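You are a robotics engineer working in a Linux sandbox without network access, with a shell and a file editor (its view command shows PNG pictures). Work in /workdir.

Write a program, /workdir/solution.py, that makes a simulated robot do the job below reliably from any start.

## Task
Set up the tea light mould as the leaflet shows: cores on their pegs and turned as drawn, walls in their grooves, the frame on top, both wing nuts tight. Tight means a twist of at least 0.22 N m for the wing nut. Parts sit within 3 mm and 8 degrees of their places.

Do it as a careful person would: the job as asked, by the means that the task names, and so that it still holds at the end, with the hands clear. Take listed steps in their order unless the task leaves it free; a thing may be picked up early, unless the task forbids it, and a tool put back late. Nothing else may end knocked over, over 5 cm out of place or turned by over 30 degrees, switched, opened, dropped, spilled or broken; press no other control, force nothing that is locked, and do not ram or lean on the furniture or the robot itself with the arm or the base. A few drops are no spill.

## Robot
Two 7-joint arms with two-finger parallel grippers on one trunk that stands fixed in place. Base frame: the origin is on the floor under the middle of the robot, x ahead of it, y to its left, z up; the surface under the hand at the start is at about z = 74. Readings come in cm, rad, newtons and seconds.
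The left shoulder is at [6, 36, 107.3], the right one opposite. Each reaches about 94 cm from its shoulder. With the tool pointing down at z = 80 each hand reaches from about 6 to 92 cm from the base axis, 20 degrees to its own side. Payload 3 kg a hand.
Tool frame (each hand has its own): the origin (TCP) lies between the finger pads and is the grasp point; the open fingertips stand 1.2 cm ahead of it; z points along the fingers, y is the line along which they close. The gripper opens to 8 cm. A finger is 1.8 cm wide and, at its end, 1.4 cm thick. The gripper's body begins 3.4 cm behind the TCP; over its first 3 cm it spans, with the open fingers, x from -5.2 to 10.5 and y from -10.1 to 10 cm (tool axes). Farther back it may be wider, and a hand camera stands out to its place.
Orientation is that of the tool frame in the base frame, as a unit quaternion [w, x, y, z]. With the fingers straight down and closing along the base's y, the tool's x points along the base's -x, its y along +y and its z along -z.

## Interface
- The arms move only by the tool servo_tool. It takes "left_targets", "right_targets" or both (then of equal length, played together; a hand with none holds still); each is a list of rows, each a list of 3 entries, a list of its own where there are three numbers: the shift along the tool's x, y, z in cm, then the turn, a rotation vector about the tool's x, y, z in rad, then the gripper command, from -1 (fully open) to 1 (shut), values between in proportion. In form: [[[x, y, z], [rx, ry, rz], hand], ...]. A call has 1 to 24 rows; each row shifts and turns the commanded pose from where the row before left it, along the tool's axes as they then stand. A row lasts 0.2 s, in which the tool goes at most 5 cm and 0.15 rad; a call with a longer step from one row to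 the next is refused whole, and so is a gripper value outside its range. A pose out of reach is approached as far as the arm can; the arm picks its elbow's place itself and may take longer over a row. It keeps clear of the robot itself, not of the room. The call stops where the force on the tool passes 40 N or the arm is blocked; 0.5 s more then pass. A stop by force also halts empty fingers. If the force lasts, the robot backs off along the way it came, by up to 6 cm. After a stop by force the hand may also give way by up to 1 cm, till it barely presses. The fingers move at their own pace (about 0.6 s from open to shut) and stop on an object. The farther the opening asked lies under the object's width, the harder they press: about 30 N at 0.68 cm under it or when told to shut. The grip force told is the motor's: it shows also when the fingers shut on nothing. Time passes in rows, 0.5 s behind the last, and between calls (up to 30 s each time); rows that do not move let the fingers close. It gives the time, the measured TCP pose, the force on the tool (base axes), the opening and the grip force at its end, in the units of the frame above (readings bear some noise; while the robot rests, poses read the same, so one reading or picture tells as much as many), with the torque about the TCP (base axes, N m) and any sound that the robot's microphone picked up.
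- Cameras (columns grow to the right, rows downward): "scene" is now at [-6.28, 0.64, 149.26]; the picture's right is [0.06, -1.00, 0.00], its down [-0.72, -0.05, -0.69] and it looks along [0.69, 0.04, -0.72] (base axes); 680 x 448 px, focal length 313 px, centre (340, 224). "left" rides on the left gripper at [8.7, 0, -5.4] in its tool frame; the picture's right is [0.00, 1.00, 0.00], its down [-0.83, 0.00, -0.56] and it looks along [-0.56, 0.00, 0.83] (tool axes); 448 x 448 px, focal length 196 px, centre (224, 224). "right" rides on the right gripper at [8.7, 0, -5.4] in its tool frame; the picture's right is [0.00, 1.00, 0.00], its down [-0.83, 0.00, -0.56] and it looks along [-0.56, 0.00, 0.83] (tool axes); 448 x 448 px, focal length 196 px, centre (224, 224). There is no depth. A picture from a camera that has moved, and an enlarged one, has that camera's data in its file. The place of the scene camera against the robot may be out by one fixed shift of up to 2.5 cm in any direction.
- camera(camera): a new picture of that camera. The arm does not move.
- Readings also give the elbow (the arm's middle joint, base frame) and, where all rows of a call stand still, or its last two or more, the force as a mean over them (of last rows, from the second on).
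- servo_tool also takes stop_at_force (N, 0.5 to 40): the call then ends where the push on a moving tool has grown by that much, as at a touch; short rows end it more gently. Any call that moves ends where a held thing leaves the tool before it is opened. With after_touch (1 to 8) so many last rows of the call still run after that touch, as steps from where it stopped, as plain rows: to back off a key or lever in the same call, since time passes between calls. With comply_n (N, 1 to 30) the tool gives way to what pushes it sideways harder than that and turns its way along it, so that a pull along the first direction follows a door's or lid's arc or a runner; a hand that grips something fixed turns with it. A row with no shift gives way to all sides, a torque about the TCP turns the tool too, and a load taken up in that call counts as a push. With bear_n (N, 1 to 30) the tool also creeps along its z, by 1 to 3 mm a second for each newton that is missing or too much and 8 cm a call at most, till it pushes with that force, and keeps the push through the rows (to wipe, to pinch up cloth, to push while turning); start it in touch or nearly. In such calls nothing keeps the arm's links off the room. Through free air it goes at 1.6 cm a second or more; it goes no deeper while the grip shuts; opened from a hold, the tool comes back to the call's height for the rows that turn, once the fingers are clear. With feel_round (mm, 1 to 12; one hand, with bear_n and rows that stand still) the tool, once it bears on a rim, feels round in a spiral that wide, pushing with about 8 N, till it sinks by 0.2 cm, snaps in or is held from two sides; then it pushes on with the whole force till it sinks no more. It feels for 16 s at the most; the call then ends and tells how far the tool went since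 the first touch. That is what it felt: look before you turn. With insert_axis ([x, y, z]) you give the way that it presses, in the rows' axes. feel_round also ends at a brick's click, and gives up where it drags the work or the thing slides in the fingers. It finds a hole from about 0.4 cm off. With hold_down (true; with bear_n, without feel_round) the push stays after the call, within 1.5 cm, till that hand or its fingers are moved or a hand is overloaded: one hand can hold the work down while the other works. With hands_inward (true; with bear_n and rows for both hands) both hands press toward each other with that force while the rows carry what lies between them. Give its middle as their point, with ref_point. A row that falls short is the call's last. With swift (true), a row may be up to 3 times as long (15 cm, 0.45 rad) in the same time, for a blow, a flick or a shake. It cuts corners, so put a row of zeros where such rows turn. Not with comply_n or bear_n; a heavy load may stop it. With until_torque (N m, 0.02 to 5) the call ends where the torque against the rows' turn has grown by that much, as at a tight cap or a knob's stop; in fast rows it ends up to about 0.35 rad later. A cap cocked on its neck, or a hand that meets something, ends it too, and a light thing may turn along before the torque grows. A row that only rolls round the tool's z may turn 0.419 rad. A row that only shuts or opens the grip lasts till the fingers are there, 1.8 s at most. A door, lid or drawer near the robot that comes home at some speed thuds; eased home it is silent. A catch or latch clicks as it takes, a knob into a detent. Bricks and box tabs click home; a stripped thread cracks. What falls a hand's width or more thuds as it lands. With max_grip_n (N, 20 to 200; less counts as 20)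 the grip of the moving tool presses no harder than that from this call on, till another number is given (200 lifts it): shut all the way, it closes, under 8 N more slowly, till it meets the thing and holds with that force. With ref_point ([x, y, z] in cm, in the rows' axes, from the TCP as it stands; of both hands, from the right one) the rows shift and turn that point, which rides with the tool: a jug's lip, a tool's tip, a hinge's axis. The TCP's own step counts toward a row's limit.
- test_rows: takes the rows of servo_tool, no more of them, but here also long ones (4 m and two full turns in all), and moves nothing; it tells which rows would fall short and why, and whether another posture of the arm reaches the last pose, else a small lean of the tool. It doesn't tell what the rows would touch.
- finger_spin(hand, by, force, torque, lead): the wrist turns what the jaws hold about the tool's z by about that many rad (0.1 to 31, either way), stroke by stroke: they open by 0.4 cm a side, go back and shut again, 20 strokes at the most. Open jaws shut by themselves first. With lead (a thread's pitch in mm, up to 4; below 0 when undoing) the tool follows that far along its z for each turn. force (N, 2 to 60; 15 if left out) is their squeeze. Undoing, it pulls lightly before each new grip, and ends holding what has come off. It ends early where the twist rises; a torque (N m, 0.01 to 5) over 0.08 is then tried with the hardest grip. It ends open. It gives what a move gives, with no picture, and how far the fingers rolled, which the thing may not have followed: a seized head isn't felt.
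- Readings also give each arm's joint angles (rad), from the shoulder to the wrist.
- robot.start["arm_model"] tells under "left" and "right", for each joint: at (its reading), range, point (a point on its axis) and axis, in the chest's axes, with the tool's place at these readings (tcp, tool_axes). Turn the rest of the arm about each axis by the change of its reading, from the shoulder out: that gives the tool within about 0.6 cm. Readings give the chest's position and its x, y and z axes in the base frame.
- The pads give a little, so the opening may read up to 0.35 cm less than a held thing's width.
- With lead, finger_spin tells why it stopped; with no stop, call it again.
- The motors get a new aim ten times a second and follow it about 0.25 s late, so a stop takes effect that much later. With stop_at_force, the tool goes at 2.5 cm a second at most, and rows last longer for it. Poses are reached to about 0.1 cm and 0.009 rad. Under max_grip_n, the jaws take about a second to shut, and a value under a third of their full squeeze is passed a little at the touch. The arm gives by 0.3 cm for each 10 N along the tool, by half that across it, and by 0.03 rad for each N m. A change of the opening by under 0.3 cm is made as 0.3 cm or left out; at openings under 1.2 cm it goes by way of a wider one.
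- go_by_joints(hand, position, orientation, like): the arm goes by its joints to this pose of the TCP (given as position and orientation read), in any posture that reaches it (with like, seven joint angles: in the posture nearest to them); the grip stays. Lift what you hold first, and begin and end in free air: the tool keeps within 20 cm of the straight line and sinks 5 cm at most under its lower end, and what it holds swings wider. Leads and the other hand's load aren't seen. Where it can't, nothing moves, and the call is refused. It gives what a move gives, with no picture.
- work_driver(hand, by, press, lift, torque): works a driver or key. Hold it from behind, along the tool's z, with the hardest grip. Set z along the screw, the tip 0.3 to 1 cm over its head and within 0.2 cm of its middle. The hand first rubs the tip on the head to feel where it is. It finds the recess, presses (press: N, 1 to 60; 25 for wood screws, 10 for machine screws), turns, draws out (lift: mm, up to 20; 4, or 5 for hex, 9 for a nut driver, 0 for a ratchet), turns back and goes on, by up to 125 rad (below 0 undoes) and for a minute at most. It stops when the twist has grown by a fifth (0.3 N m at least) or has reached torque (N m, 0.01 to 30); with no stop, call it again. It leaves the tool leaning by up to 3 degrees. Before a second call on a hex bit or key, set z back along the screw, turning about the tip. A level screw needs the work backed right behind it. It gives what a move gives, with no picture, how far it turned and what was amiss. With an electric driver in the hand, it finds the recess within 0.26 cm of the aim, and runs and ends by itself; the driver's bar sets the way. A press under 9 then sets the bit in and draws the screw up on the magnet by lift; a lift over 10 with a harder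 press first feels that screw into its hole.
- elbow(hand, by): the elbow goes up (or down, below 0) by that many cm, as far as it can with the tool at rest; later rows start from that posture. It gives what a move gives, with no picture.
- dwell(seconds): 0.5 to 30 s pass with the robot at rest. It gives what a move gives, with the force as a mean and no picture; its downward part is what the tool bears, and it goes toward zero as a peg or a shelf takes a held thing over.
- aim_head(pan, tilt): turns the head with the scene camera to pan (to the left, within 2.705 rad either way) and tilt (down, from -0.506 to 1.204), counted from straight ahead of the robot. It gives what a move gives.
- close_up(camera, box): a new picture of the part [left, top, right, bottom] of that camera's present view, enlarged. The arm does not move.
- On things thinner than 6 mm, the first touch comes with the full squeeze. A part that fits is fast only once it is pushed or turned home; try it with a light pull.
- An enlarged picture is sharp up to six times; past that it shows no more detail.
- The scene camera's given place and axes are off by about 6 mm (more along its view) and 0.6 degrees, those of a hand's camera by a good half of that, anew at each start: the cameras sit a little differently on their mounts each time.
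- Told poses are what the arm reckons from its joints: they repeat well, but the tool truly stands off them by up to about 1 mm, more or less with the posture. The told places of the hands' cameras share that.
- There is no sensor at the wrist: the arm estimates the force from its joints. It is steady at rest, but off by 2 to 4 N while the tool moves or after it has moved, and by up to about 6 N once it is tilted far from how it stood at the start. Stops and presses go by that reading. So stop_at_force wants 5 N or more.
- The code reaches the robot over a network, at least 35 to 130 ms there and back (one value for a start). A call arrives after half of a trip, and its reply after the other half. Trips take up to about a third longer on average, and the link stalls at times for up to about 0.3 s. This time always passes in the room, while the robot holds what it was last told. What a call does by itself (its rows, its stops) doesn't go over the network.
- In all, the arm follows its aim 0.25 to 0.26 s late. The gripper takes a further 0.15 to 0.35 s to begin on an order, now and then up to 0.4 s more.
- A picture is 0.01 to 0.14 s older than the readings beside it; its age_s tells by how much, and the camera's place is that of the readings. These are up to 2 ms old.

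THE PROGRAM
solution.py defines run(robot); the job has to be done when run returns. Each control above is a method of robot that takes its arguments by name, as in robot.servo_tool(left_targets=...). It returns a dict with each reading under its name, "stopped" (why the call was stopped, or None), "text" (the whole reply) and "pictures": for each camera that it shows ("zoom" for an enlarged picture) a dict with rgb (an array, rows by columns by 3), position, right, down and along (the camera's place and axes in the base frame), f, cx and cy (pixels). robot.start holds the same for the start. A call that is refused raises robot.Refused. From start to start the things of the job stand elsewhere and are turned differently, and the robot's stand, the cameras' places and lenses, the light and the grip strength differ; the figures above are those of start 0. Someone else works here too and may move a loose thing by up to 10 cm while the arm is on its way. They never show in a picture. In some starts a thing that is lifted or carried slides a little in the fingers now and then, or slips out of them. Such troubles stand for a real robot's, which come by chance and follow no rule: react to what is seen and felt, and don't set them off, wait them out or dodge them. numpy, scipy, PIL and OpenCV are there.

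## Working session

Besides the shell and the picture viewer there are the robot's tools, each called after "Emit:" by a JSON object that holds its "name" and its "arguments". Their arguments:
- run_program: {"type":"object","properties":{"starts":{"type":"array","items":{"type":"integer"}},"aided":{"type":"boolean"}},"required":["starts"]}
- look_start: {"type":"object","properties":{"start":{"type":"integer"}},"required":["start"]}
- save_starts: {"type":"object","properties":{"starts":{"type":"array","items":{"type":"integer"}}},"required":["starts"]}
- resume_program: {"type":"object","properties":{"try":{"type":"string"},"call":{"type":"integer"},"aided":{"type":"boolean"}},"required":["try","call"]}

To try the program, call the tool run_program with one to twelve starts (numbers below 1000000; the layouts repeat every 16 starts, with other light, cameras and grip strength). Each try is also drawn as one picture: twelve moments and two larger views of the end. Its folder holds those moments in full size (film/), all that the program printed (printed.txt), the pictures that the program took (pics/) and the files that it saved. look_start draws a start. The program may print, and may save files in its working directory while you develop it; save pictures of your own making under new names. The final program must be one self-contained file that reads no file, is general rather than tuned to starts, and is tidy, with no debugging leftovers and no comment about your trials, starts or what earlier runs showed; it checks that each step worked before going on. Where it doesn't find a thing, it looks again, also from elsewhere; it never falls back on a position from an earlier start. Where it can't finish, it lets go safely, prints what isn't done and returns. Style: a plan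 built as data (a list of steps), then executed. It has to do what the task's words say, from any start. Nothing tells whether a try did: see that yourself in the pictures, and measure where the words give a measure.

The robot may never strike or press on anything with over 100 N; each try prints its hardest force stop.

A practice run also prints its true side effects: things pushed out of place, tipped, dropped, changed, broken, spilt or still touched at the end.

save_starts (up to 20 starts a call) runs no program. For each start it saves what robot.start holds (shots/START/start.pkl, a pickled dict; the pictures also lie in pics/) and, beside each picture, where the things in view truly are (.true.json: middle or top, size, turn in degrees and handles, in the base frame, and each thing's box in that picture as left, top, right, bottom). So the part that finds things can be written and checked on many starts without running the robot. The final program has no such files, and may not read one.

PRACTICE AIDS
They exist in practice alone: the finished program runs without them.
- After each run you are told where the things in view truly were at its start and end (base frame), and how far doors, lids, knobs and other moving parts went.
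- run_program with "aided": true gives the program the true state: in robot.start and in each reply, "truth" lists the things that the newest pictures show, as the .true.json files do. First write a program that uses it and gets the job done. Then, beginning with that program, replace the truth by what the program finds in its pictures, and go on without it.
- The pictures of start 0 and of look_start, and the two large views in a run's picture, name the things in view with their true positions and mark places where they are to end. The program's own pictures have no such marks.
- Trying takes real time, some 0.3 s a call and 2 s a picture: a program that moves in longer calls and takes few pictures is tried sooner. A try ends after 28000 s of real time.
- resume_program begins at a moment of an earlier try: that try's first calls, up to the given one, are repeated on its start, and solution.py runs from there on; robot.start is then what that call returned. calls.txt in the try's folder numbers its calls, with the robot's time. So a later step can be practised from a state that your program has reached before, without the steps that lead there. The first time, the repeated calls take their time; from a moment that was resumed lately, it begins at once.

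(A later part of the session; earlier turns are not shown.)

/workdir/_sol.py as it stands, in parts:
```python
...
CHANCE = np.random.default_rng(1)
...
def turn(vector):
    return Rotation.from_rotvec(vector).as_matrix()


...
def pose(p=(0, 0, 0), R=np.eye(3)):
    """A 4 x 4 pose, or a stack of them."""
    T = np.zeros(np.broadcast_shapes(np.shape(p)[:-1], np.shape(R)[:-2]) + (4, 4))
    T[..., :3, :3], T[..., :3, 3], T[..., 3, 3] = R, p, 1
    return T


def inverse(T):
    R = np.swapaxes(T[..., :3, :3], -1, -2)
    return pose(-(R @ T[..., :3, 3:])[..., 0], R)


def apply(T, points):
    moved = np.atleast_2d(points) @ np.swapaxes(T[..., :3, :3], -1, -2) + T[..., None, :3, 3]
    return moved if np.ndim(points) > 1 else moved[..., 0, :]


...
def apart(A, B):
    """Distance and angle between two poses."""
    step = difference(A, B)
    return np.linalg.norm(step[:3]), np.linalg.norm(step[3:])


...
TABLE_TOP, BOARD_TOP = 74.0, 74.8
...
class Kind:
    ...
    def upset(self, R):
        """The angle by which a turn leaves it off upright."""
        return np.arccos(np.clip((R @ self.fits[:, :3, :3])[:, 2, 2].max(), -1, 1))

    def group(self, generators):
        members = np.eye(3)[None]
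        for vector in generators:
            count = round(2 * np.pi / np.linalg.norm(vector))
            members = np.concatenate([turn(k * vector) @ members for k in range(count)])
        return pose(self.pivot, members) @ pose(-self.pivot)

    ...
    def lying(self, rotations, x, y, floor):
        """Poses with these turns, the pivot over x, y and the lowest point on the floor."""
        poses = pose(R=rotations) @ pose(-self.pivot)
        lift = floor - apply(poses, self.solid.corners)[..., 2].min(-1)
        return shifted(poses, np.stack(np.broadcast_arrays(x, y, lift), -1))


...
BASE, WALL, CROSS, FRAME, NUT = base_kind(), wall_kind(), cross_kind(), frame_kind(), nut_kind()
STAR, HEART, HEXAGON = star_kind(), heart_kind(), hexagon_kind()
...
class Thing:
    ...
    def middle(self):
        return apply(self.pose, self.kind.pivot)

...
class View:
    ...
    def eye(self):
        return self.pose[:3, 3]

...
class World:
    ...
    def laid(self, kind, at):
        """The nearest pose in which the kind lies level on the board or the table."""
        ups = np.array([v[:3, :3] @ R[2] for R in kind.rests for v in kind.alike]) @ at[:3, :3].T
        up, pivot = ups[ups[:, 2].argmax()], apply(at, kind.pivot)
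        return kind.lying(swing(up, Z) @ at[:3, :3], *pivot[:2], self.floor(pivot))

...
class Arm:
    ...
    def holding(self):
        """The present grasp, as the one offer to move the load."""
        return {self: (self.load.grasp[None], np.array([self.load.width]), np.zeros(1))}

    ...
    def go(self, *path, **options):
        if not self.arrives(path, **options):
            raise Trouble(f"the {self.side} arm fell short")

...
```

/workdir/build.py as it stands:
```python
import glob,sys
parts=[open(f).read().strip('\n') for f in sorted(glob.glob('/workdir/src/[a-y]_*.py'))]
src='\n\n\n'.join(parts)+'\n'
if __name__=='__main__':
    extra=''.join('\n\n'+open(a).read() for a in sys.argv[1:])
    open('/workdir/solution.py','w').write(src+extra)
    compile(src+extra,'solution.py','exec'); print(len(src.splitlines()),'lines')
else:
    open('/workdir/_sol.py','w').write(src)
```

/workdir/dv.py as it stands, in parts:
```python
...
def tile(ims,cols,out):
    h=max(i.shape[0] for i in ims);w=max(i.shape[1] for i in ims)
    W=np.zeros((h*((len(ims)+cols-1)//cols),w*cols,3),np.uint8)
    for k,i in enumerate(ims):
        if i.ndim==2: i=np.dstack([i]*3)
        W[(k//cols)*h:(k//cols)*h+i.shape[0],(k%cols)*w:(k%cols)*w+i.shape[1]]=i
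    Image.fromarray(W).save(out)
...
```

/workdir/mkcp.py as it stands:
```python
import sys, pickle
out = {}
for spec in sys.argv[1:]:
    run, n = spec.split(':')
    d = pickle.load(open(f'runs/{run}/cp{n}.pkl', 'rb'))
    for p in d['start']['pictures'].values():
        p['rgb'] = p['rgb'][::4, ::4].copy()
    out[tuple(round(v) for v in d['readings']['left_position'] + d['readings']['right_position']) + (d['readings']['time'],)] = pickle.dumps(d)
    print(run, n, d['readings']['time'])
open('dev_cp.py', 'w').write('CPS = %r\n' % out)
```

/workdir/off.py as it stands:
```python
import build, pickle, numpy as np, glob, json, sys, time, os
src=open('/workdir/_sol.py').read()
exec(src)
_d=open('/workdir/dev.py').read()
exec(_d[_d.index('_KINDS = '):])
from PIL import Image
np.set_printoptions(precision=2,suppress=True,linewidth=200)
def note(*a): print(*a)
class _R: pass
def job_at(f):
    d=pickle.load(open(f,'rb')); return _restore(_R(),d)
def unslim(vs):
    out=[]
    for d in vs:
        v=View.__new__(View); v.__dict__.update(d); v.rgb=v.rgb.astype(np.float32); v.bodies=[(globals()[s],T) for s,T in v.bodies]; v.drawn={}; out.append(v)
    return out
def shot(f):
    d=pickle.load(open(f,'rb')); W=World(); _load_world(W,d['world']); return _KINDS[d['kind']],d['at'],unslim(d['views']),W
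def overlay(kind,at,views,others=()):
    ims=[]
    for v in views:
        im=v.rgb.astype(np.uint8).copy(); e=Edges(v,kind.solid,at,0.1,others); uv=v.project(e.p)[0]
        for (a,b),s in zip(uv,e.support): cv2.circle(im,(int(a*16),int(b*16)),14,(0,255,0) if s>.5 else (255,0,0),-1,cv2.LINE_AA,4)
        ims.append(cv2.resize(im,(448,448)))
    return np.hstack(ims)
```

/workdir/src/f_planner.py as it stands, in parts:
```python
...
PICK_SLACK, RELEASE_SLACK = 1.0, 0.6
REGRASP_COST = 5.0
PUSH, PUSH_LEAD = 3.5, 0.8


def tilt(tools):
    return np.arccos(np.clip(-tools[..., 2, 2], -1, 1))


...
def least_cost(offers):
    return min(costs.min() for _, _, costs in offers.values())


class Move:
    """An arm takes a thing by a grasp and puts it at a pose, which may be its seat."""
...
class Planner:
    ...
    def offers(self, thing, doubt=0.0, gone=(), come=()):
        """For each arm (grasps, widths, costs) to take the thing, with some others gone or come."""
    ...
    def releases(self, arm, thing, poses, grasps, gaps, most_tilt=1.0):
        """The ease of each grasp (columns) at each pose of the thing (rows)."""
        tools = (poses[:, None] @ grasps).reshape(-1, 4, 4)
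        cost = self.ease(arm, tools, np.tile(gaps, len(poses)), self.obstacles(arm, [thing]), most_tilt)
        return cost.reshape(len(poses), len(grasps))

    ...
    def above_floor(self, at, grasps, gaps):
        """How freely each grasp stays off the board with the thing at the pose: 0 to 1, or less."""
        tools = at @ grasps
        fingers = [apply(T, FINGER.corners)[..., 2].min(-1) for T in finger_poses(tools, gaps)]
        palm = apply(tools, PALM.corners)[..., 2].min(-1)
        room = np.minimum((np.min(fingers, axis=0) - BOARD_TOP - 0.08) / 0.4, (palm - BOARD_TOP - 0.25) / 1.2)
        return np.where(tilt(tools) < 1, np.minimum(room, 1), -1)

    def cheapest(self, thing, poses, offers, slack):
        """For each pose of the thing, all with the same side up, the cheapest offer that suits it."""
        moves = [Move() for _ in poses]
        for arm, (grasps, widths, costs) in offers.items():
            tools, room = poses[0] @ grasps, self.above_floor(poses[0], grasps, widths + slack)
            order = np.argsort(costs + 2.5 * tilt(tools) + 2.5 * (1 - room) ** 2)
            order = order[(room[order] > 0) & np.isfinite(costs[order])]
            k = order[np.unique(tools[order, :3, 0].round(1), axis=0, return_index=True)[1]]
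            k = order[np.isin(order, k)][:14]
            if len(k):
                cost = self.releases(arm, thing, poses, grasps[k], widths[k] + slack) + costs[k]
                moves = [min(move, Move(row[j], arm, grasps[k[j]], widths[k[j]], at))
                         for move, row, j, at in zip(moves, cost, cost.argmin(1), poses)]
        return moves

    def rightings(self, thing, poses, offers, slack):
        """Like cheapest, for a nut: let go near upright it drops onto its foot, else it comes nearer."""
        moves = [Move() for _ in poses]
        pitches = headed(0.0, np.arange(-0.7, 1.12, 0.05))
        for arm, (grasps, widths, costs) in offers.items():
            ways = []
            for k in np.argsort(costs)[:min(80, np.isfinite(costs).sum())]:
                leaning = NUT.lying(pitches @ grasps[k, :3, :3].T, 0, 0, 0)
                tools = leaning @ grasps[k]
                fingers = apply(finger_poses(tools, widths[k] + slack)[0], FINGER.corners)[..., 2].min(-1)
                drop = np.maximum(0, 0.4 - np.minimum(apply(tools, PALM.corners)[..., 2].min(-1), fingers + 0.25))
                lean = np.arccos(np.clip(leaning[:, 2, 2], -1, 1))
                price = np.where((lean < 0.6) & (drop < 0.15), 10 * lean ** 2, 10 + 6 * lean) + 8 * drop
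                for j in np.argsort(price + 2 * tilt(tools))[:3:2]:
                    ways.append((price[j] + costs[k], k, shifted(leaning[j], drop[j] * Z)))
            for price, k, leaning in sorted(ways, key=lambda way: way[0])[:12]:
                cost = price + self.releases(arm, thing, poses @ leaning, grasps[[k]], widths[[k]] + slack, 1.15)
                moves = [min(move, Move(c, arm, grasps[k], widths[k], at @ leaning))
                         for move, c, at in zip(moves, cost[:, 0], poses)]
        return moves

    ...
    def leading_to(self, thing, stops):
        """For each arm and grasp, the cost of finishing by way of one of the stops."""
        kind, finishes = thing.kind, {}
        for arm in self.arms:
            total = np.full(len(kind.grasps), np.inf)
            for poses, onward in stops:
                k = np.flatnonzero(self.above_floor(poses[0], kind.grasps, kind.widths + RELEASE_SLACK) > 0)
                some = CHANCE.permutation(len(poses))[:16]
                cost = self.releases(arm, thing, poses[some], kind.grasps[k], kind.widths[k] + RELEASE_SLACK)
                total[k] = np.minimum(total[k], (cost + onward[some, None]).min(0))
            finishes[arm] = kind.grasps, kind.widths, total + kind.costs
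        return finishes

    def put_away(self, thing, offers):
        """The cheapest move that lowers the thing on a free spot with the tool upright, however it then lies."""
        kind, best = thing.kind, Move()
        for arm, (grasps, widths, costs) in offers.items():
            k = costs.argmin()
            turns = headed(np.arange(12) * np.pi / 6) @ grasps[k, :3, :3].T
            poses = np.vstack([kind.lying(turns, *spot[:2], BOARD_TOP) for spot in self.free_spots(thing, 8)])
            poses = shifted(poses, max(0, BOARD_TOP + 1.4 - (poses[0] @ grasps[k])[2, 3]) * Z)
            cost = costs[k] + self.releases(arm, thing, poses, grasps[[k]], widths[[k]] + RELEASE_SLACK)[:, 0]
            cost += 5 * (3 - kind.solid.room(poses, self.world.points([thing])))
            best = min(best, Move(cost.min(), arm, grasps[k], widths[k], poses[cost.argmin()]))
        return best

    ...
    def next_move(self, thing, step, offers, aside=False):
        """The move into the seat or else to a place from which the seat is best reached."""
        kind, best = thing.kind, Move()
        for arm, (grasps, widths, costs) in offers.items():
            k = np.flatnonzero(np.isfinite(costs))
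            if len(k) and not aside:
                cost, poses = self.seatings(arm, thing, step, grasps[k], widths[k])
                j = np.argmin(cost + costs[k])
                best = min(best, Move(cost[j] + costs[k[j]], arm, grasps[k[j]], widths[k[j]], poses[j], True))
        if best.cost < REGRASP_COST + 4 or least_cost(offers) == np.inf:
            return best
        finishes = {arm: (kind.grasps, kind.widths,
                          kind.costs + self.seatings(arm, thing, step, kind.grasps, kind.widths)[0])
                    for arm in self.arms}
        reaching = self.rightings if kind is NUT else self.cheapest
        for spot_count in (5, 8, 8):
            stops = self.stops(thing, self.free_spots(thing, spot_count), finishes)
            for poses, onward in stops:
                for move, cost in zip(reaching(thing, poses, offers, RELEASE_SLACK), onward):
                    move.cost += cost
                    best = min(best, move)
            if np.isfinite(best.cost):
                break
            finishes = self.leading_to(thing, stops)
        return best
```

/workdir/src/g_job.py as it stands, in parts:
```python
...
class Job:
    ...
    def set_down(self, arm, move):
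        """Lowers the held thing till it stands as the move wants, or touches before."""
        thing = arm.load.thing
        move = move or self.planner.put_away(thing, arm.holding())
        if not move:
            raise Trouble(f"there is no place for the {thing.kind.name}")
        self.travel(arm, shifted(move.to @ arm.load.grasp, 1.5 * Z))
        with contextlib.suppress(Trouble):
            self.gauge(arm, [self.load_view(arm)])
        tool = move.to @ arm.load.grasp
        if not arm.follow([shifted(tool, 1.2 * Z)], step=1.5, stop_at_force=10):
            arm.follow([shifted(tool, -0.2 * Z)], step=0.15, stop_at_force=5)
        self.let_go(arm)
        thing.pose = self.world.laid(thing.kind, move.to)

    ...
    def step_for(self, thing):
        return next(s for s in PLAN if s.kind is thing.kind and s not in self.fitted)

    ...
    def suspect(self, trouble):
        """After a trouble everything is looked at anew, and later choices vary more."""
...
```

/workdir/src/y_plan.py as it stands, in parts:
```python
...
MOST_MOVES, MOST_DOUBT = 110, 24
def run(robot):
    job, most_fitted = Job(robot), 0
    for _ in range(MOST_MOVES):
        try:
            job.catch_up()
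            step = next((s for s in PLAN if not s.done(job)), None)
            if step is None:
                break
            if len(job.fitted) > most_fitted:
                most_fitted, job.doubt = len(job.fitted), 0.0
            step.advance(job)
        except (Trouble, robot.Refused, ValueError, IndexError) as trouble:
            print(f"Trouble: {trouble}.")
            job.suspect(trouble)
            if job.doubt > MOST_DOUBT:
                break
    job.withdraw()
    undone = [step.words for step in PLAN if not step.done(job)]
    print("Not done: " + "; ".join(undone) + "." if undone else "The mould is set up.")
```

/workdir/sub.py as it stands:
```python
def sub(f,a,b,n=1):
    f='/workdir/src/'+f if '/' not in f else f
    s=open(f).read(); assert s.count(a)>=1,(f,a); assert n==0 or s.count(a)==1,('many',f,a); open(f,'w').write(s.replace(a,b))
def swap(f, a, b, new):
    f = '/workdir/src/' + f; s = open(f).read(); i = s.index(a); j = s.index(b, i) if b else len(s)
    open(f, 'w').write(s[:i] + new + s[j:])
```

```bash
cd /workdir && cat sub.py && cat > /tmp/e.py <<'E'
from sub import sub, swap
swap('f_planner.py','    def cheapest(self, thing, poses, offers, slack):','    def rightings(', '''    def leans(self, kind, at, grasps, gaps, angles):
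        """For each grasp the first lean about its jaws that keeps the hand off the board, and its cost.

        A lean is a pose in the axes of the thing at rest, from which it falls back when let go.
        """
        pivot, jaws = apply(at, kind.pivot), (at @ grasps)[:, :3, 1]
        leans, costs = np.tile(np.eye(4), (len(grasps), 1, 1)), np.full(len(grasps), np.inf)
        for angle in angles:
            near, far = (kind.lying(turn(a * jaws) @ at[:3, :3], *pivot[:2], BOARD_TOP) for a in (angle, 2 * angle))
            rise = apply(near, kind.pivot)[:, 2]
            k = (rise < np.minimum(apply(far, kind.pivot)[:, 2] + 0.01, pivot[2] + 0.8)) & np.isinf(costs)
            k &= self.above_floor(near, grasps, gaps) > 0
            leans[k], costs[k] = inverse(at) @ near[k], 12 * abs(angle)
        return leans, costs

    def cheapest(self, thing, poses, offers, slack, angles=(0,)):
        """For each pose of the thing, all with the same side up, the cheapest offer that suits it."""
        moves = [Move() for _ in poses]
        for arm, offer in offers.items():
            grasps, widths, costs = offer
            leans, price = self.leans(thing.kind, poses[0], grasps, widths + slack, angles)
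            held, costs = leans @ grasps, costs + price
            tools, room = poses[0] @ held, self.above_floor(poses[0], held, widths + slack)
            order = np.argsort(costs + 2.5 * tilt(tools) + 2.5 * (1 - room) ** 2)
            order = order[np.isfinite(costs[order])]
            k = order[np.unique(tools[order, :3, 0].round(1), axis=0, return_index=True)[1]]
            k = order[np.isin(order, k)][:14]
            if len(k):
                cost = self.releases(arm, thing, poses, held[k], widths[k] + slack) + costs[k]
                moves = [min(move, Move(least, arm, grasps[j], widths[j], at @ leans[j]))
                         for move, least, j, at in zip(moves, cost.min(1), k[cost.argmin(1)], poses)]
        return moves

''')
sub('f_planner.py','''        for arm, offer in offers.items():
            grasps, widths, costs = offer
            leans, price''','''        for arm, (grasps, widths, costs) in offers.items():
            leans, price''')
sub('f_planner.py','''    def rightings(self, thing, poses, offers, slack):''','''    def rightings(self, thing, poses, offers):''')
sub('f_planner.py','''        moves = [Move() for _ in poses]
        pitches = headed''','''        moves, slack = [Move() for _ in poses], RELEASE_SLACK
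        pitches = headed''')
swap('f_planner.py','''        kind, finishes = thing.kind, {}
        for arm in self.arms:
            total =''','    def put_away(','''        kind, gaps = thing.kind, thing.kind.widths + RELEASE_SLACK
        totals = {arm: np.full(len(gaps), np.inf) for arm in self.arms}
        for poses, onward in stops:
            leans, price = self.leans(kind, poses[0], kind.grasps, gaps, LEANS)
            k = np.flatnonzero(np.isfinite(price))
            for arm, total in totals.items():
                some = CHANCE.permutation(len(poses))[:16]
                cost = self.releases(arm, thing, poses[some], leans[k] @ kind.grasps[k], gaps[k])
                total[k] = np.minimum(total[k], price[k] + (cost + onward[some, None]).min(0))
        return {arm: (kind.grasps, kind.widths, total + kind.costs) for arm, total in totals.items()}

''')
sub('f_planner.py','''        reaching = self.rightings if kind is NUT else self.cheapest
''','')
sub('f_planner.py','''                for move, cost in zip(reaching(thing, poses, offers, RELEASE_SLACK), onward):
''','''                moves = (self.rightings(thing, poses, offers) if kind is NUT
                         else self.cheapest(thing, poses, offers, RELEASE_SLACK, LEANS))
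                for move, cost in zip(moves, onward):
''')
sub('f_planner.py','REGRASP_COST = 5.0\n','REGRASP_COST = 5.0\nLEANS = (0, 0.25, -0.25, 0.5, -0.5)\n')
sub('g_job.py','''        move = move or self.planner.put_away(thing, arm.holding())
''','''        self.doubt += not move
        move = move or self.planner.put_away(thing, arm.holding())
''')
sub('y_plan.py','''            job.suspect(trouble)
            if job.doubt > MOST_DOUBT:
                break
''','''            job.suspect(trouble)
        if job.doubt > MOST_DOUBT:
            break
''')
E
cp -r src src_bak39 && PYTHONPATH=. python3 /tmp/e.py && cat > t_rest.py <<'E'
exec(open("off.py").read())
import sys
cp=sys.argv[1]; names=sys.argv[2:]
j=job_at(cp); W=j.world; P=j.planner
rng=np.random.default_rng(3)
for k in (STAR,HEART,HEXAGON,CROSS,FRAME):
    if k.name.split()[0] not in names: continue
    t=[t for t in W.loose if t.kind is k][0]; keep=t.pose; step=j.step_for(t)
    for R in k.set_downs:
        if k.upset(R)<0.1 and k is not CROSS: continue
        t.pose=k.lying(turn(rng.uniform(0,6.28)*Z)@R,*t.middle[:2],BOARD_TOP); out=[]; t0=time.time()
        for n in range(6):
            off=P.offers(t); m=P.next_move(t,step,off)
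            if not m: out.append('NONE(%.1f)'%least_cost(off)); break
            lean=np.degrees(apart(m.to,W.laid(k,m.to))[1])
            out.append('c%.0f t%.0f>%.0f %s'%(m.cost,np.degrees(tilt(t.pose@m.grasp)),np.degrees(tilt(m.to@m.grasp)),'HOME' if m.home else 'lean%.0f up%s'%(lean,W.laid(k,m.to)[2,:3].round(1))))
            if m.home: break
            t.pose=W.laid(k,m.to)
        print(k.name,R[2],'%.0fs'%(time.time()-t0),' | '.join(out),flush=True); t.pose=keep
E
ls runs/039_start46/*.pkl | grep cp | head -8; grep STEP runs/039_start46/log.txt | head -8
```

```text
def sub(f,a,b,n=1):
    f='/workdir/src/'+f if '/' not in f else f
    s=open(f).read(); assert s.count(a)>=1,(f,a); assert n==0 or s.count(a)==1,('many',f,a); open(f,'w').write(s.replace(a,b))
def swap(f, a, b, new):
    f = '/workdir/src/' + f; s = open(f).read(); i = s.index(a); j = s.index(b, i) if b else len(s)
    open(f, 'w').write(s[:i] + new + s[j:])
runs/039_start46/cp1004.pkl
runs/039_start46/cp1029.pkl
runs/039_start46/cp107.pkl
runs/039_start46/cp1070.pkl
runs/039_start46/cp1098.pkl
runs/039_start46/cp1121.pkl
runs/039_start46/cp1144.pkl
runs/039_start46/cp1183.pkl
 203 STEP star core on its peg cp 67
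 317 STEP star core on its peg cp 107
 379 STEP heart core on its peg cp 145
 467 STEP heart core on its peg cp 188
 578 STEP heart core on its peg cp 215
 690 STEP heart core on its peg cp 244
 783 STEP heart core on its peg cp 271
 919 STEP heart core on its peg cp 311
```

```bash
cd /workdir && (timeout 560 python3 t_rest.py runs/039_start46/cp67.pkl heart star > /tmp/r1.txt 2>&1 & timeout 560 python3 t_rest.py runs/039_start46/cp67.pkl hexagon cross clamp > /tmp/r2.txt 2>&1; wait); cat /tmp/r1.txt /tmp/r2.txt
```

```text
star core [-0.95  0.31  0.  ] 5s c18 t30>31 lean29 up[-0. -0.  1.] | c1 t0>0 HOME
star core [-0.59 -0.81  0.  ] 5s c16 t45>31 lean14 up[-0.  0.  1.] | c1 t0>0 HOME
star core [0. 1. 0.] 5s c20 t15>46 lean29 up[-0.  0.  1.] | c1 t0>0 HOME
star core [ 0.59 -0.81  0.  ] 5s c16 t45>31 lean14 up[-0.  0.  1.] | c1 t0>0 HOME
star core [0.95 0.31 0.  ] 6s c18 t30>31 lean29 up[-0. -0.  1.] | c1 t0>0 HOME
star core [-0.  0. -1.] 48s c34 t45>31 lean14 up[ 0.6 -0.8  0. ] | c16 t45>31 lean14 up[-0.  0.  1.] | c1 t0>0 HOME
heart core [-0.73  0.69  0.  ] 3s c20 t45>31 lean14 up[ 0. -0.  1.] | c1 t0>0 HOME
heart core [ 0. -1.  0.] 3s c20 t45>31 lean14 up[ 0. -0.  1.] | c1 t0>0 HOME
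heart core [ 0.73  0.69 -0.  ] 2s c18 t45>31 lean14 up[-0.  0.  1.] | c1 t0>0 HOME
heart core [-0.  0. -1.] 16s c35 t30>46 lean14 up[-0. -1.  0.] | c17 t45>31 lean14 up[0. 0. 1.] | c1 t0>0 HOME
hexagon core [-0.87 -0.5  -0.  ] 6s c19 t45>31 lean14 up[-0.  0.  1.] | c1 t0>0 HOME
hexagon core [-0.87  0.5  -0.  ] 7s c17 t30>46 lean14 up[-0.  0.  1.] | c1 t0>0 HOME
hexagon core [ 0. -1. -0.] 6s c19 t15>46 lean29 up[0. 0. 1.] | c1 t0>0 HOME
hexagon core [-0.  1. -0.] 5s c13 t45>45 HOME
hexagon core [ 0.87 -0.5  -0.  ] 7s c18 t45>31 lean14 up[0. 0. 1.] | c1 t0>0 HOME
hexagon core [ 0.87  0.5  -0.  ] 7s c17 t30>46 lean14 up[ 0. -0.  1.] | c1 t0>0 HOME
hexagon core [-0.  0. -1.] 11s c34 t45>31 lean14 up[-0.  1. -0.] | c13 t45>45 HOME
cross wall [ 0.  0. -1.] 1s c5 t0>0 HOME
cross wall [0. 0. 1.] 1s c5 t0>0 HOME
cross wall [-1. -0.  0.] 12s c19 t45>45 lean0 up[-0. -0. -1.] | c5 t0>0 HOME
cross wall [ 0. -1.  0.] 10s c11 t45>45 HOME
cross wall [0. 1. 0.] 8s c11 t45>45 HOME
cross wall [1. 0. 0.] 18s c29 t45>45 lean0 up[0. 1. 0.] | c11 t45>45 HOME
clamp frame [ 0. -1.  0.] 0s NONE(inf)
clamp frame [0. 1. 0.] 0s NONE(inf)
```

```bash
cd /workdir && python3 mkcp.py 039_start46:271 && python3 build.py dev.py dev_cp.py dev_run.py && grep -nE "TROUBLE|move wing|gap|SOUND" runs/039_start47/log.txt | sed -n '/wing/,$p' | cut -c1-200 | head -70
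```

```text
039_start46 271 544.8
2542 lines
221:1254   move wing nut left cost 15.2 w3.68 tilt 40>34 [56.65 40.83 75.  ] grasp [ 0.   -0.85  1.53]
223:1267   gap 3.69 38.4 [1.3, -0.4, 2.3]
225:1273   move wing nut left cost 7.5 w3.69 tilt 40>29 [53.29 28.99 75.05] grasp [ 0.06 -0.75  1.56]
227:1282 TROUBLE the wing nut slipped out of the fingers @ bring shift set_down travel cross arrives follow stretch check_load call 661
235:1351   move wing nut left cost 21.7 w3.68 tilt 34>52 [53.93 41.12 75.23] grasp [0.   0.99 0.85]
237:1359   gap 3.65 37.5 [2.7, 0.2, 2.4]
239:1362   move wing nut left cost 12.6 w3.65 tilt 35>52 [56.65 41.07 75.21] grasp [-0.01  0.91  0.94]
241:1366   SOUND heard: thud
242:1366 TROUBLE the wing nut slipped out of the fingers @ bring shift set_down travel cross arrives follow stretch check_load call 718
250:1418   move wing nut left cost 25.4 w3.68 tilt 34>52 [50.93 41.2  75.23] grasp [-0.   -0.99  0.85]
252:1427   gap 3.65 38.3 [1.3, -1.8, 1.3]
254:1431   move wing nut left cost 12.7 w3.65 tilt 35>52 [50.65 41.24 75.23] grasp [-0.   -0.87  0.95]
256:1434   SOUND heard: thud
257:1434 TROUBLE the wing nut slipped out of the fingers @ bring shift set_down travel cross arrives follow stretch check_load call 765
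264:1476 TROUBLE the wing nut is not where it was @ bring examine call 791
274:1579   move wing nut right cost 34.9 w3.68 tilt 17>37 [ 73.03 -32.77  75.5 ] grasp [0.2  0.74 1.63]
276:1588   gap 3.57 37.6 [0.2, 1.9, 2.4]
278:1592   move wing nut right cost 26.2 w3.57 tilt 17>37 [ 73.03 -32.78  75.56] grasp [0.18 0.63 1.71]
282:1612   move wing nut right cost 31.8 w3.68 tilt 46>37 [ 63.25 -32.19  75.23] grasp [-0.    1.09  1.08]
284:1621   gap 3.65 37.8 [3.0, 1.2, 1.7]
286:1625   move wing nut right cost 22.0 w3.65 tilt 46>37 [ 63.33 -29.19  75.23] grasp [0.11 1.03 1.14]
290:1652   move wing nut right cost 3.7 w3.72 tilt 0>0 home grasp [0.  0.  1.7]
292:1658   gap 3.67 37.3 [0.0, 1.7, -1.2]
294:1661   move wing nut right cost 1.5 w3.67 tilt 0>2 home grasp [-0.01  0.02  1.59]
308:1755   move wing nut right cost 19.8 w3.68 tilt 46>29 [ 51.72 -19.62  75.05] grasp [-0.22  0.84  1.58]
310:1770   gap 3.57 39.0 [-1.9, 1.8, 2.9]
312:1774   move wing nut right cost 7.4 w3.57 tilt 46>29 [ 51.73 -19.59  75.03] grasp [-0.08  0.8   1.54]
314:1780 TROUBLE the wing nut slipped out of the fingers @ bring shift set_down travel cross arrives follow stretch check_load call 984
320:1824   move wing nut left cost 30.1 w3.68 tilt 46>32 [53.3  29.32 75.29] grasp [ 0.   -1.09  1.08]
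322:1841   gap 3.67 38.3 [1.0, -0.8, 2.5]
324:1845   move wing nut left cost 21.4 w3.67 tilt 46>32 [53.3  29.31 75.29] grasp [-0.04 -0.94  1.14]
328:1870   move wing nut left cost 2.0 w3.72 tilt 0>0 home grasp [0.  0.  1.7]
330:1876   gap 3.67 37.6 [0.2, -0.8, 2.1]
332:1879   move wing nut left cost 0.8 w3.67 tilt 0>2 home grasp [ 0.02 -0.09  1.64]
346:1923   gap 1.41 38.0 [1.1, -1.9, 2.0]
349:1944   gap 1.43 37.9 [1.1, 0.1, -0.8]
351:1963   gap 1.41 37.9 [0.4, -0.1, 1.8]
353:1982   gap 1.43 37.7 [0.6, 1.3, -0.1]
355:2001   gap 1.43 38.1 [0.7, 1.0, -0.3]
357:2020   gap 1.41 38.2 [-0.6, -1.5, 2.4]
359:2042   gap 1.41 37.8 [2.3, 0.6, 0.7]
361:2066   gap 1.41 38.1 [1.4, -0.6, 2.8]
363:2088   gap 1.41 38.5 [1.4, -1.1, -1.6]
365:2110   gap 1.41 37.7 [-0.3, 0.4, 1.2]
367:2130   gap 1.41 37.6 [1.4, 1.8, -1.0]
369:2149   gap 1.41 38.1 [-0.8, -0.1, 2.9]
371:2166   gap 1.41 38.4 [1.2, 0.1, -1.6]
373:2185   gap 1.41 37.6 [0.2, -0.9, 2.0]
375:2202   gap 1.41 38.0 [0.5, 0.7, -1.0]
377:2221   gap 1.41 37.9 [-1.6, 0.0, 2.8]
379:2241   gap 1.41 38.3 [3.4, 0.6, 0.2]
381:2266   gap 1.41 38.1 [0.6, -0.8, 2.4]
383:2290   gap 1.41 37.8 [0.7, 0.8, 0.3]
385:2314   gap 1.41 37.8 [-0.5, -0.4, 2.7]
387:2337   gap 1.41 37.9 [1.7, 1.5, -0.4]
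389:2368   gap 1.41 37.9 [-1.3, -1.6, 2.2]
391:2399   gap 1.41 38.2 [1.8, 1.3, 0.1]
393:2431   gap 1.39 37.6 [0.5, -0.8, 1.1]
395:2465   gap 1.41 38.0 [1.2, 0.8, -0.7]
397:2500   gap 1.39 38.0 [0.4, -1.1, 1.8]
400:2550   gap 1.31 37.8 [2.0, 1.9, -0.8]
403:2586   gap 1.29 38.3 [0.8, -0.2, 3.1]
```

Emit:
{"name": "resume_program", "arguments": {"try": "039_start46", "call": 271, "aided": true}}

```text
start 46: the program ran to its end; ended at 2291 s after 1042 calls; force stops 0; side effects: none; picture: runs/040_start46/film.png
truly, at the start (base frame, cm): mould base middle [47.3, -9.3, 78.8], turned 87.0 degrees; star core middle [57.1, 4.4, 76.1], turned 151.0 degrees; heart core middle [40.8, 23.2, 76.1], turned 96.0 degrees; hexagon core middle [57.7, -8.3, 76.1], turned 113.0 degrees; grooved wall middle [45.4, 42.1, 77.0], turned 33.0 degrees; grooved wall middle [56.2, -33.8, 77.0], turned -81.0 degrees; cross wall middle [57.3, 40.4, 76.8], turned 175.0 degrees; cross wall middle [60.5, 18.7, 76.8], turned 129.0 degrees; cross wall middle [45.6, -28.9, 76.8], turned 116.0 degrees; cross wall middle [38.8, -35.0, 76.8], turned -151.0 degrees; clamp frame middle [34.8, 3.9, 75.3], turned -91.0 degrees; wing nut middle [59.3, 29.0, 75.5], turned 113.0 degrees; wing nut middle [64.3, -12.8, 74.7], turned -132.0 degrees; mould leaflet middle [79.0, 15.0, 87.3], turned -82.0 degrees; work board middle [46.6, 3.6, 74.4], turned -91.0 degrees
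truly, at the end (base frame, cm): mould base middle [47.4, -9.0, 78.8], turned 87.0 degrees; star core middle [47.0, -15.0, 77.7], turned 87.0 degrees; heart core middle [47.5, -9.0, 77.7], turned 87.0 degrees; hexagon core middle [47.7, -3.0, 77.7], turned 87.0 degrees; grooved wall middle [44.3, -8.8, 78.1], turned -93.0 degrees; grooved wall middle [50.6, -9.1, 78.1], turned 87.0 degrees; cross wall middle [47.0, -18.0, 78.4], turned 87.0 degrees; cross wall middle [47.3, -12.0, 78.4], turned -92.0 degrees; cross wall middle [47.6, -6.0, 78.4], turned -93.0 degrees; cross wall middle [47.9, 0.0, 78.4], turned -93.0 degrees; clamp frame middle [47.4, -8.9, 80.9], turned -93.0 degrees; wing nut middle [46.9, -20.9, 82.4], turned 177.0 degrees; wing nut middle [48.0, 2.9, 82.4], turned -43.0 degrees
Trouble: the heart core slipped out of the fingers.
Trouble: the heart core sits askew in the fingers.
Trouble: the heart core slipped out of the fingers.
Trouble: the grooved wall slipped out of the fingers.
Trouble: the wing nut slipped out of the fingers.
The mould is set up.
```

```bash
cd /workdir && grep -E "TROUBLE|move heart|move wing|SOUND|END|BAD" runs/040_start46/log.txt | cut -c1-200
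```

```text
 374   move heart core left cost 19.7 w3.18 tilt 30>31 [53.63 12.65 75.4 ] grasp [0.28 0.76 1.26]
 387   move heart core left cost 13.6 w3.12 tilt 30>31 [53.63 12.64 75.4 ] grasp [0.32 0.77 1.25]
 392 TROUBLE the heart core slipped out of the fingers @ bring shift set_down travel cross arrives follow stretch check_load call 290
 452   move heart core left cost 19.8 w3.32 tilt 45>31 [47.07 21.92 75.19] grasp [ 0.   -0.15  1.44]
 465   move heart core left cost 12.5 w3.28 tilt 45>30 [53.17 12.77 75.19] grasp [ 0.06 -0.12  1.35]
 494   move heart core left cost 1.4 w3.32 tilt 0>0 home grasp [0.  0.5 2.7]
 502 TROUBLE the heart core sits askew in the fingers @ bring shift gauge call 362
 504   move heart core left cost 6.3 w3.24 tilt 0>0 [53.   12.48 74.8 ] grasp [0.  0.5 2.7]
 505 TROUBLE the heart core slipped out of the fingers @ catch_up free_hands set_down travel cross arrives follow stretch check_load call 364
 560   move heart core left cost 3.1 w3.32 tilt 0>0 home grasp [0.  0.5 2.7]
 576   move heart core left cost 0.9 w3.24 tilt 0>1 home grasp [0.06 0.33 2.67]
 714 TROUBLE the grooved wall slipped out of the fingers @ bring shift pick lift go arrives follow stretch check_load call 505
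1322   move wing nut left cost 17.3 w3.68 tilt 34>29 [44.32 16.11 75.14] grasp [0.   0.85 1.38]
1332   move wing nut left cost 9.5 w3.67 tilt 34>29 [56.48 15.4  75.09] grasp [0.01 1.   1.39]
1366   move wing nut right cost 1.6 w3.72 tilt 0>0 home grasp [0.  0.  1.7]
1380   move wing nut right cost 0.4 w3.67 tilt 0>1 home grasp [0.04 0.22 1.71]
1451   move wing nut left cost 18.8 w3.68 tilt 34>34 [56.45 15.4  75.07] grasp [0.22 0.82 1.38]
1467   move wing nut left cost 8.9 w3.59 tilt 35>29 [56.56 15.41 75.15] grasp [0.25 0.82 1.31]
1470 TROUBLE the wing nut slipped out of the fingers @ bring shift set_down travel cross arrives follow stretch check_load call 1026
1578   move wing nut left cost 37.1 w1.76 tilt 0>0 [56.08 16.43 75.55] grasp [-0.2  -0.74  0.88]
1593   move wing nut left cost 26.5 w1.76 tilt 0>0 [56.07 16.43 75.55] grasp [-0.14 -0.67  0.87]
1615   move wing nut left cost 29.4 w3.68 tilt 46>37 [56.67 15.4  75.23] grasp [-0.   -1.09  1.08]
1625   move wing nut left cost 20.8 w3.67 tilt 46>32 [53.69 15.18 75.3 ] grasp [ 0.08 -1.08  1.31]
1647   move wing nut left cost 1.4 w3.72 tilt 0>0 home grasp [0.   0.   2.25]
1657   move wing nut left cost 0.2 w3.67 tilt 0>2 home grasp [-0.04  0.01  2.22]
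2417 END 12 True calls 1313 sim 2291.1
```

View /workdir/runs/040_start46/film.png

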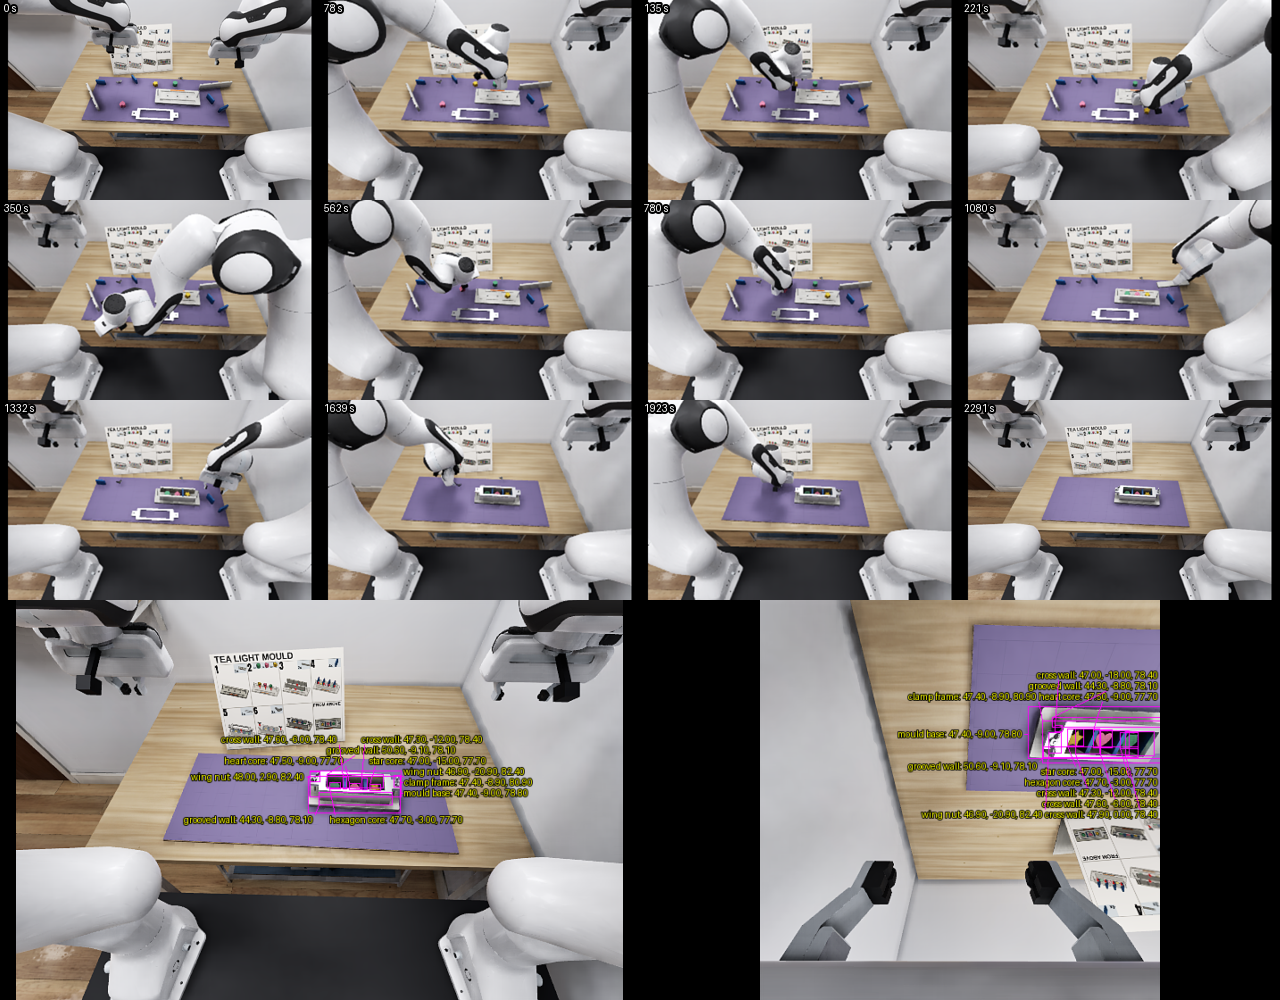

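```bash
cd /workdir && cat > t_slip.py <<'E'
import glob,re,collections
S=collections.defaultdict(lambda:[0,0]); per={}
for f in sorted(glob.glob('runs/0[2-9]*/log.txt')):
    if int(f[5:8])<24: continue
    last=cur=None; n=[0,0]
    for l in open(f):
        m=re.search(r'move (\w+) \w+ \w+ cost \S+ w(\S+) tilt (\d+)>',l)
        if m: last=(m.group(1),round(float(m.group(2)),1),int(m.group(3)))
        m=re.search(r'  gap (\S+)',l)
        if m and last and abs(float(m.group(1))-last[1])<0.5:
            cur=(last[0],last[1],'tilt' if last[2]>10 else 'flat'); S[cur][0]+=1; n[0]+=1; last=None
        if 'STEP' in l: last=None
        if 'TROUBLE' in l and 'slipped' in l and cur: S[cur][1]+=1; n[1]+=1
    per[f.split('/')[1]]=n
for k,v in sorted(S.items()): print(k,v)
print(' '.join('%s:%d/%d'%(k,v[1],v[0]) for k,v in per.items()))
E
python3 t_slip.py
```

```text
('clamp', 1.2, 'flat') [19, 0]
('clamp', 7.4, 'flat') [6, 0]
('cross', 1.0, 'flat') [98, 2]
('cross', 1.0, 'tilt') [12, 0]
('cross', 4.0, 'tilt') [2, 1]
('cross', 5.7, 'flat') [2, 1]
('cross', 5.7, 'tilt') [6, 0]
('grooved', 1.2, 'flat') [68, 1]
('grooved', 1.2, 'tilt') [14, 1]
('heart', 3.2, 'flat') [5, 1]
('heart', 3.2, 'tilt') [1, 1]
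('heart', 3.3, 'flat') [26, 14]
('heart', 3.3, 'tilt') [2, 0]
('hexagon', 2.9, 'flat') [27, 2]
('hexagon', 2.9, 'tilt') [2, 0]
('star', 3.2, 'flat') [48, 6]
('star', 3.2, 'tilt') [2, 1]
('star', 3.3, 'tilt') [2, 0]
('wing', 0.4, 'tilt') [1, 0]
('wing', 1.8, 'flat') [18, 0]
('wing', 3.7, 'flat') [62, 0]
('wing', 3.7, 'tilt') [46, 8]
024_start4:0/7 025_start4:0/6 026_start4:0/3 027_start4:0/2 028_start4:0/0 029_start4:0/0 030_start0:0/6 030_start1:1/15 030_start11:1/5 030_start14:1/20 030_start2:0/9 030_start5:3/15 030_start6:2/11 030_start9:0/6 031_start0:0/1 031_start1:0/1 031_start14:0/2 031_start5:0/1 032_start11:0/13 033_start14:0/2 034_start16:2/1 034_start18:0/19 034_start19:2/24 034_start20:0/14 034_start21:1/16 034_start22:0/17 034_start23:1/19 034_start24:0/15 034_start25:1/15 034_start26:0/12 034_start28:0/11 034_start29:0/16 035_start28:0/11 036_start20:0/3 037_start26:0/14 038_start26:0/0 039_start32:0/16 039_start33:2/16 039_start36:0/15 039_start42:0/16 039_start43:0/16 039_start44:1/15 039_start46:12/3 039_start47:5/21 040_start46:4/19
```

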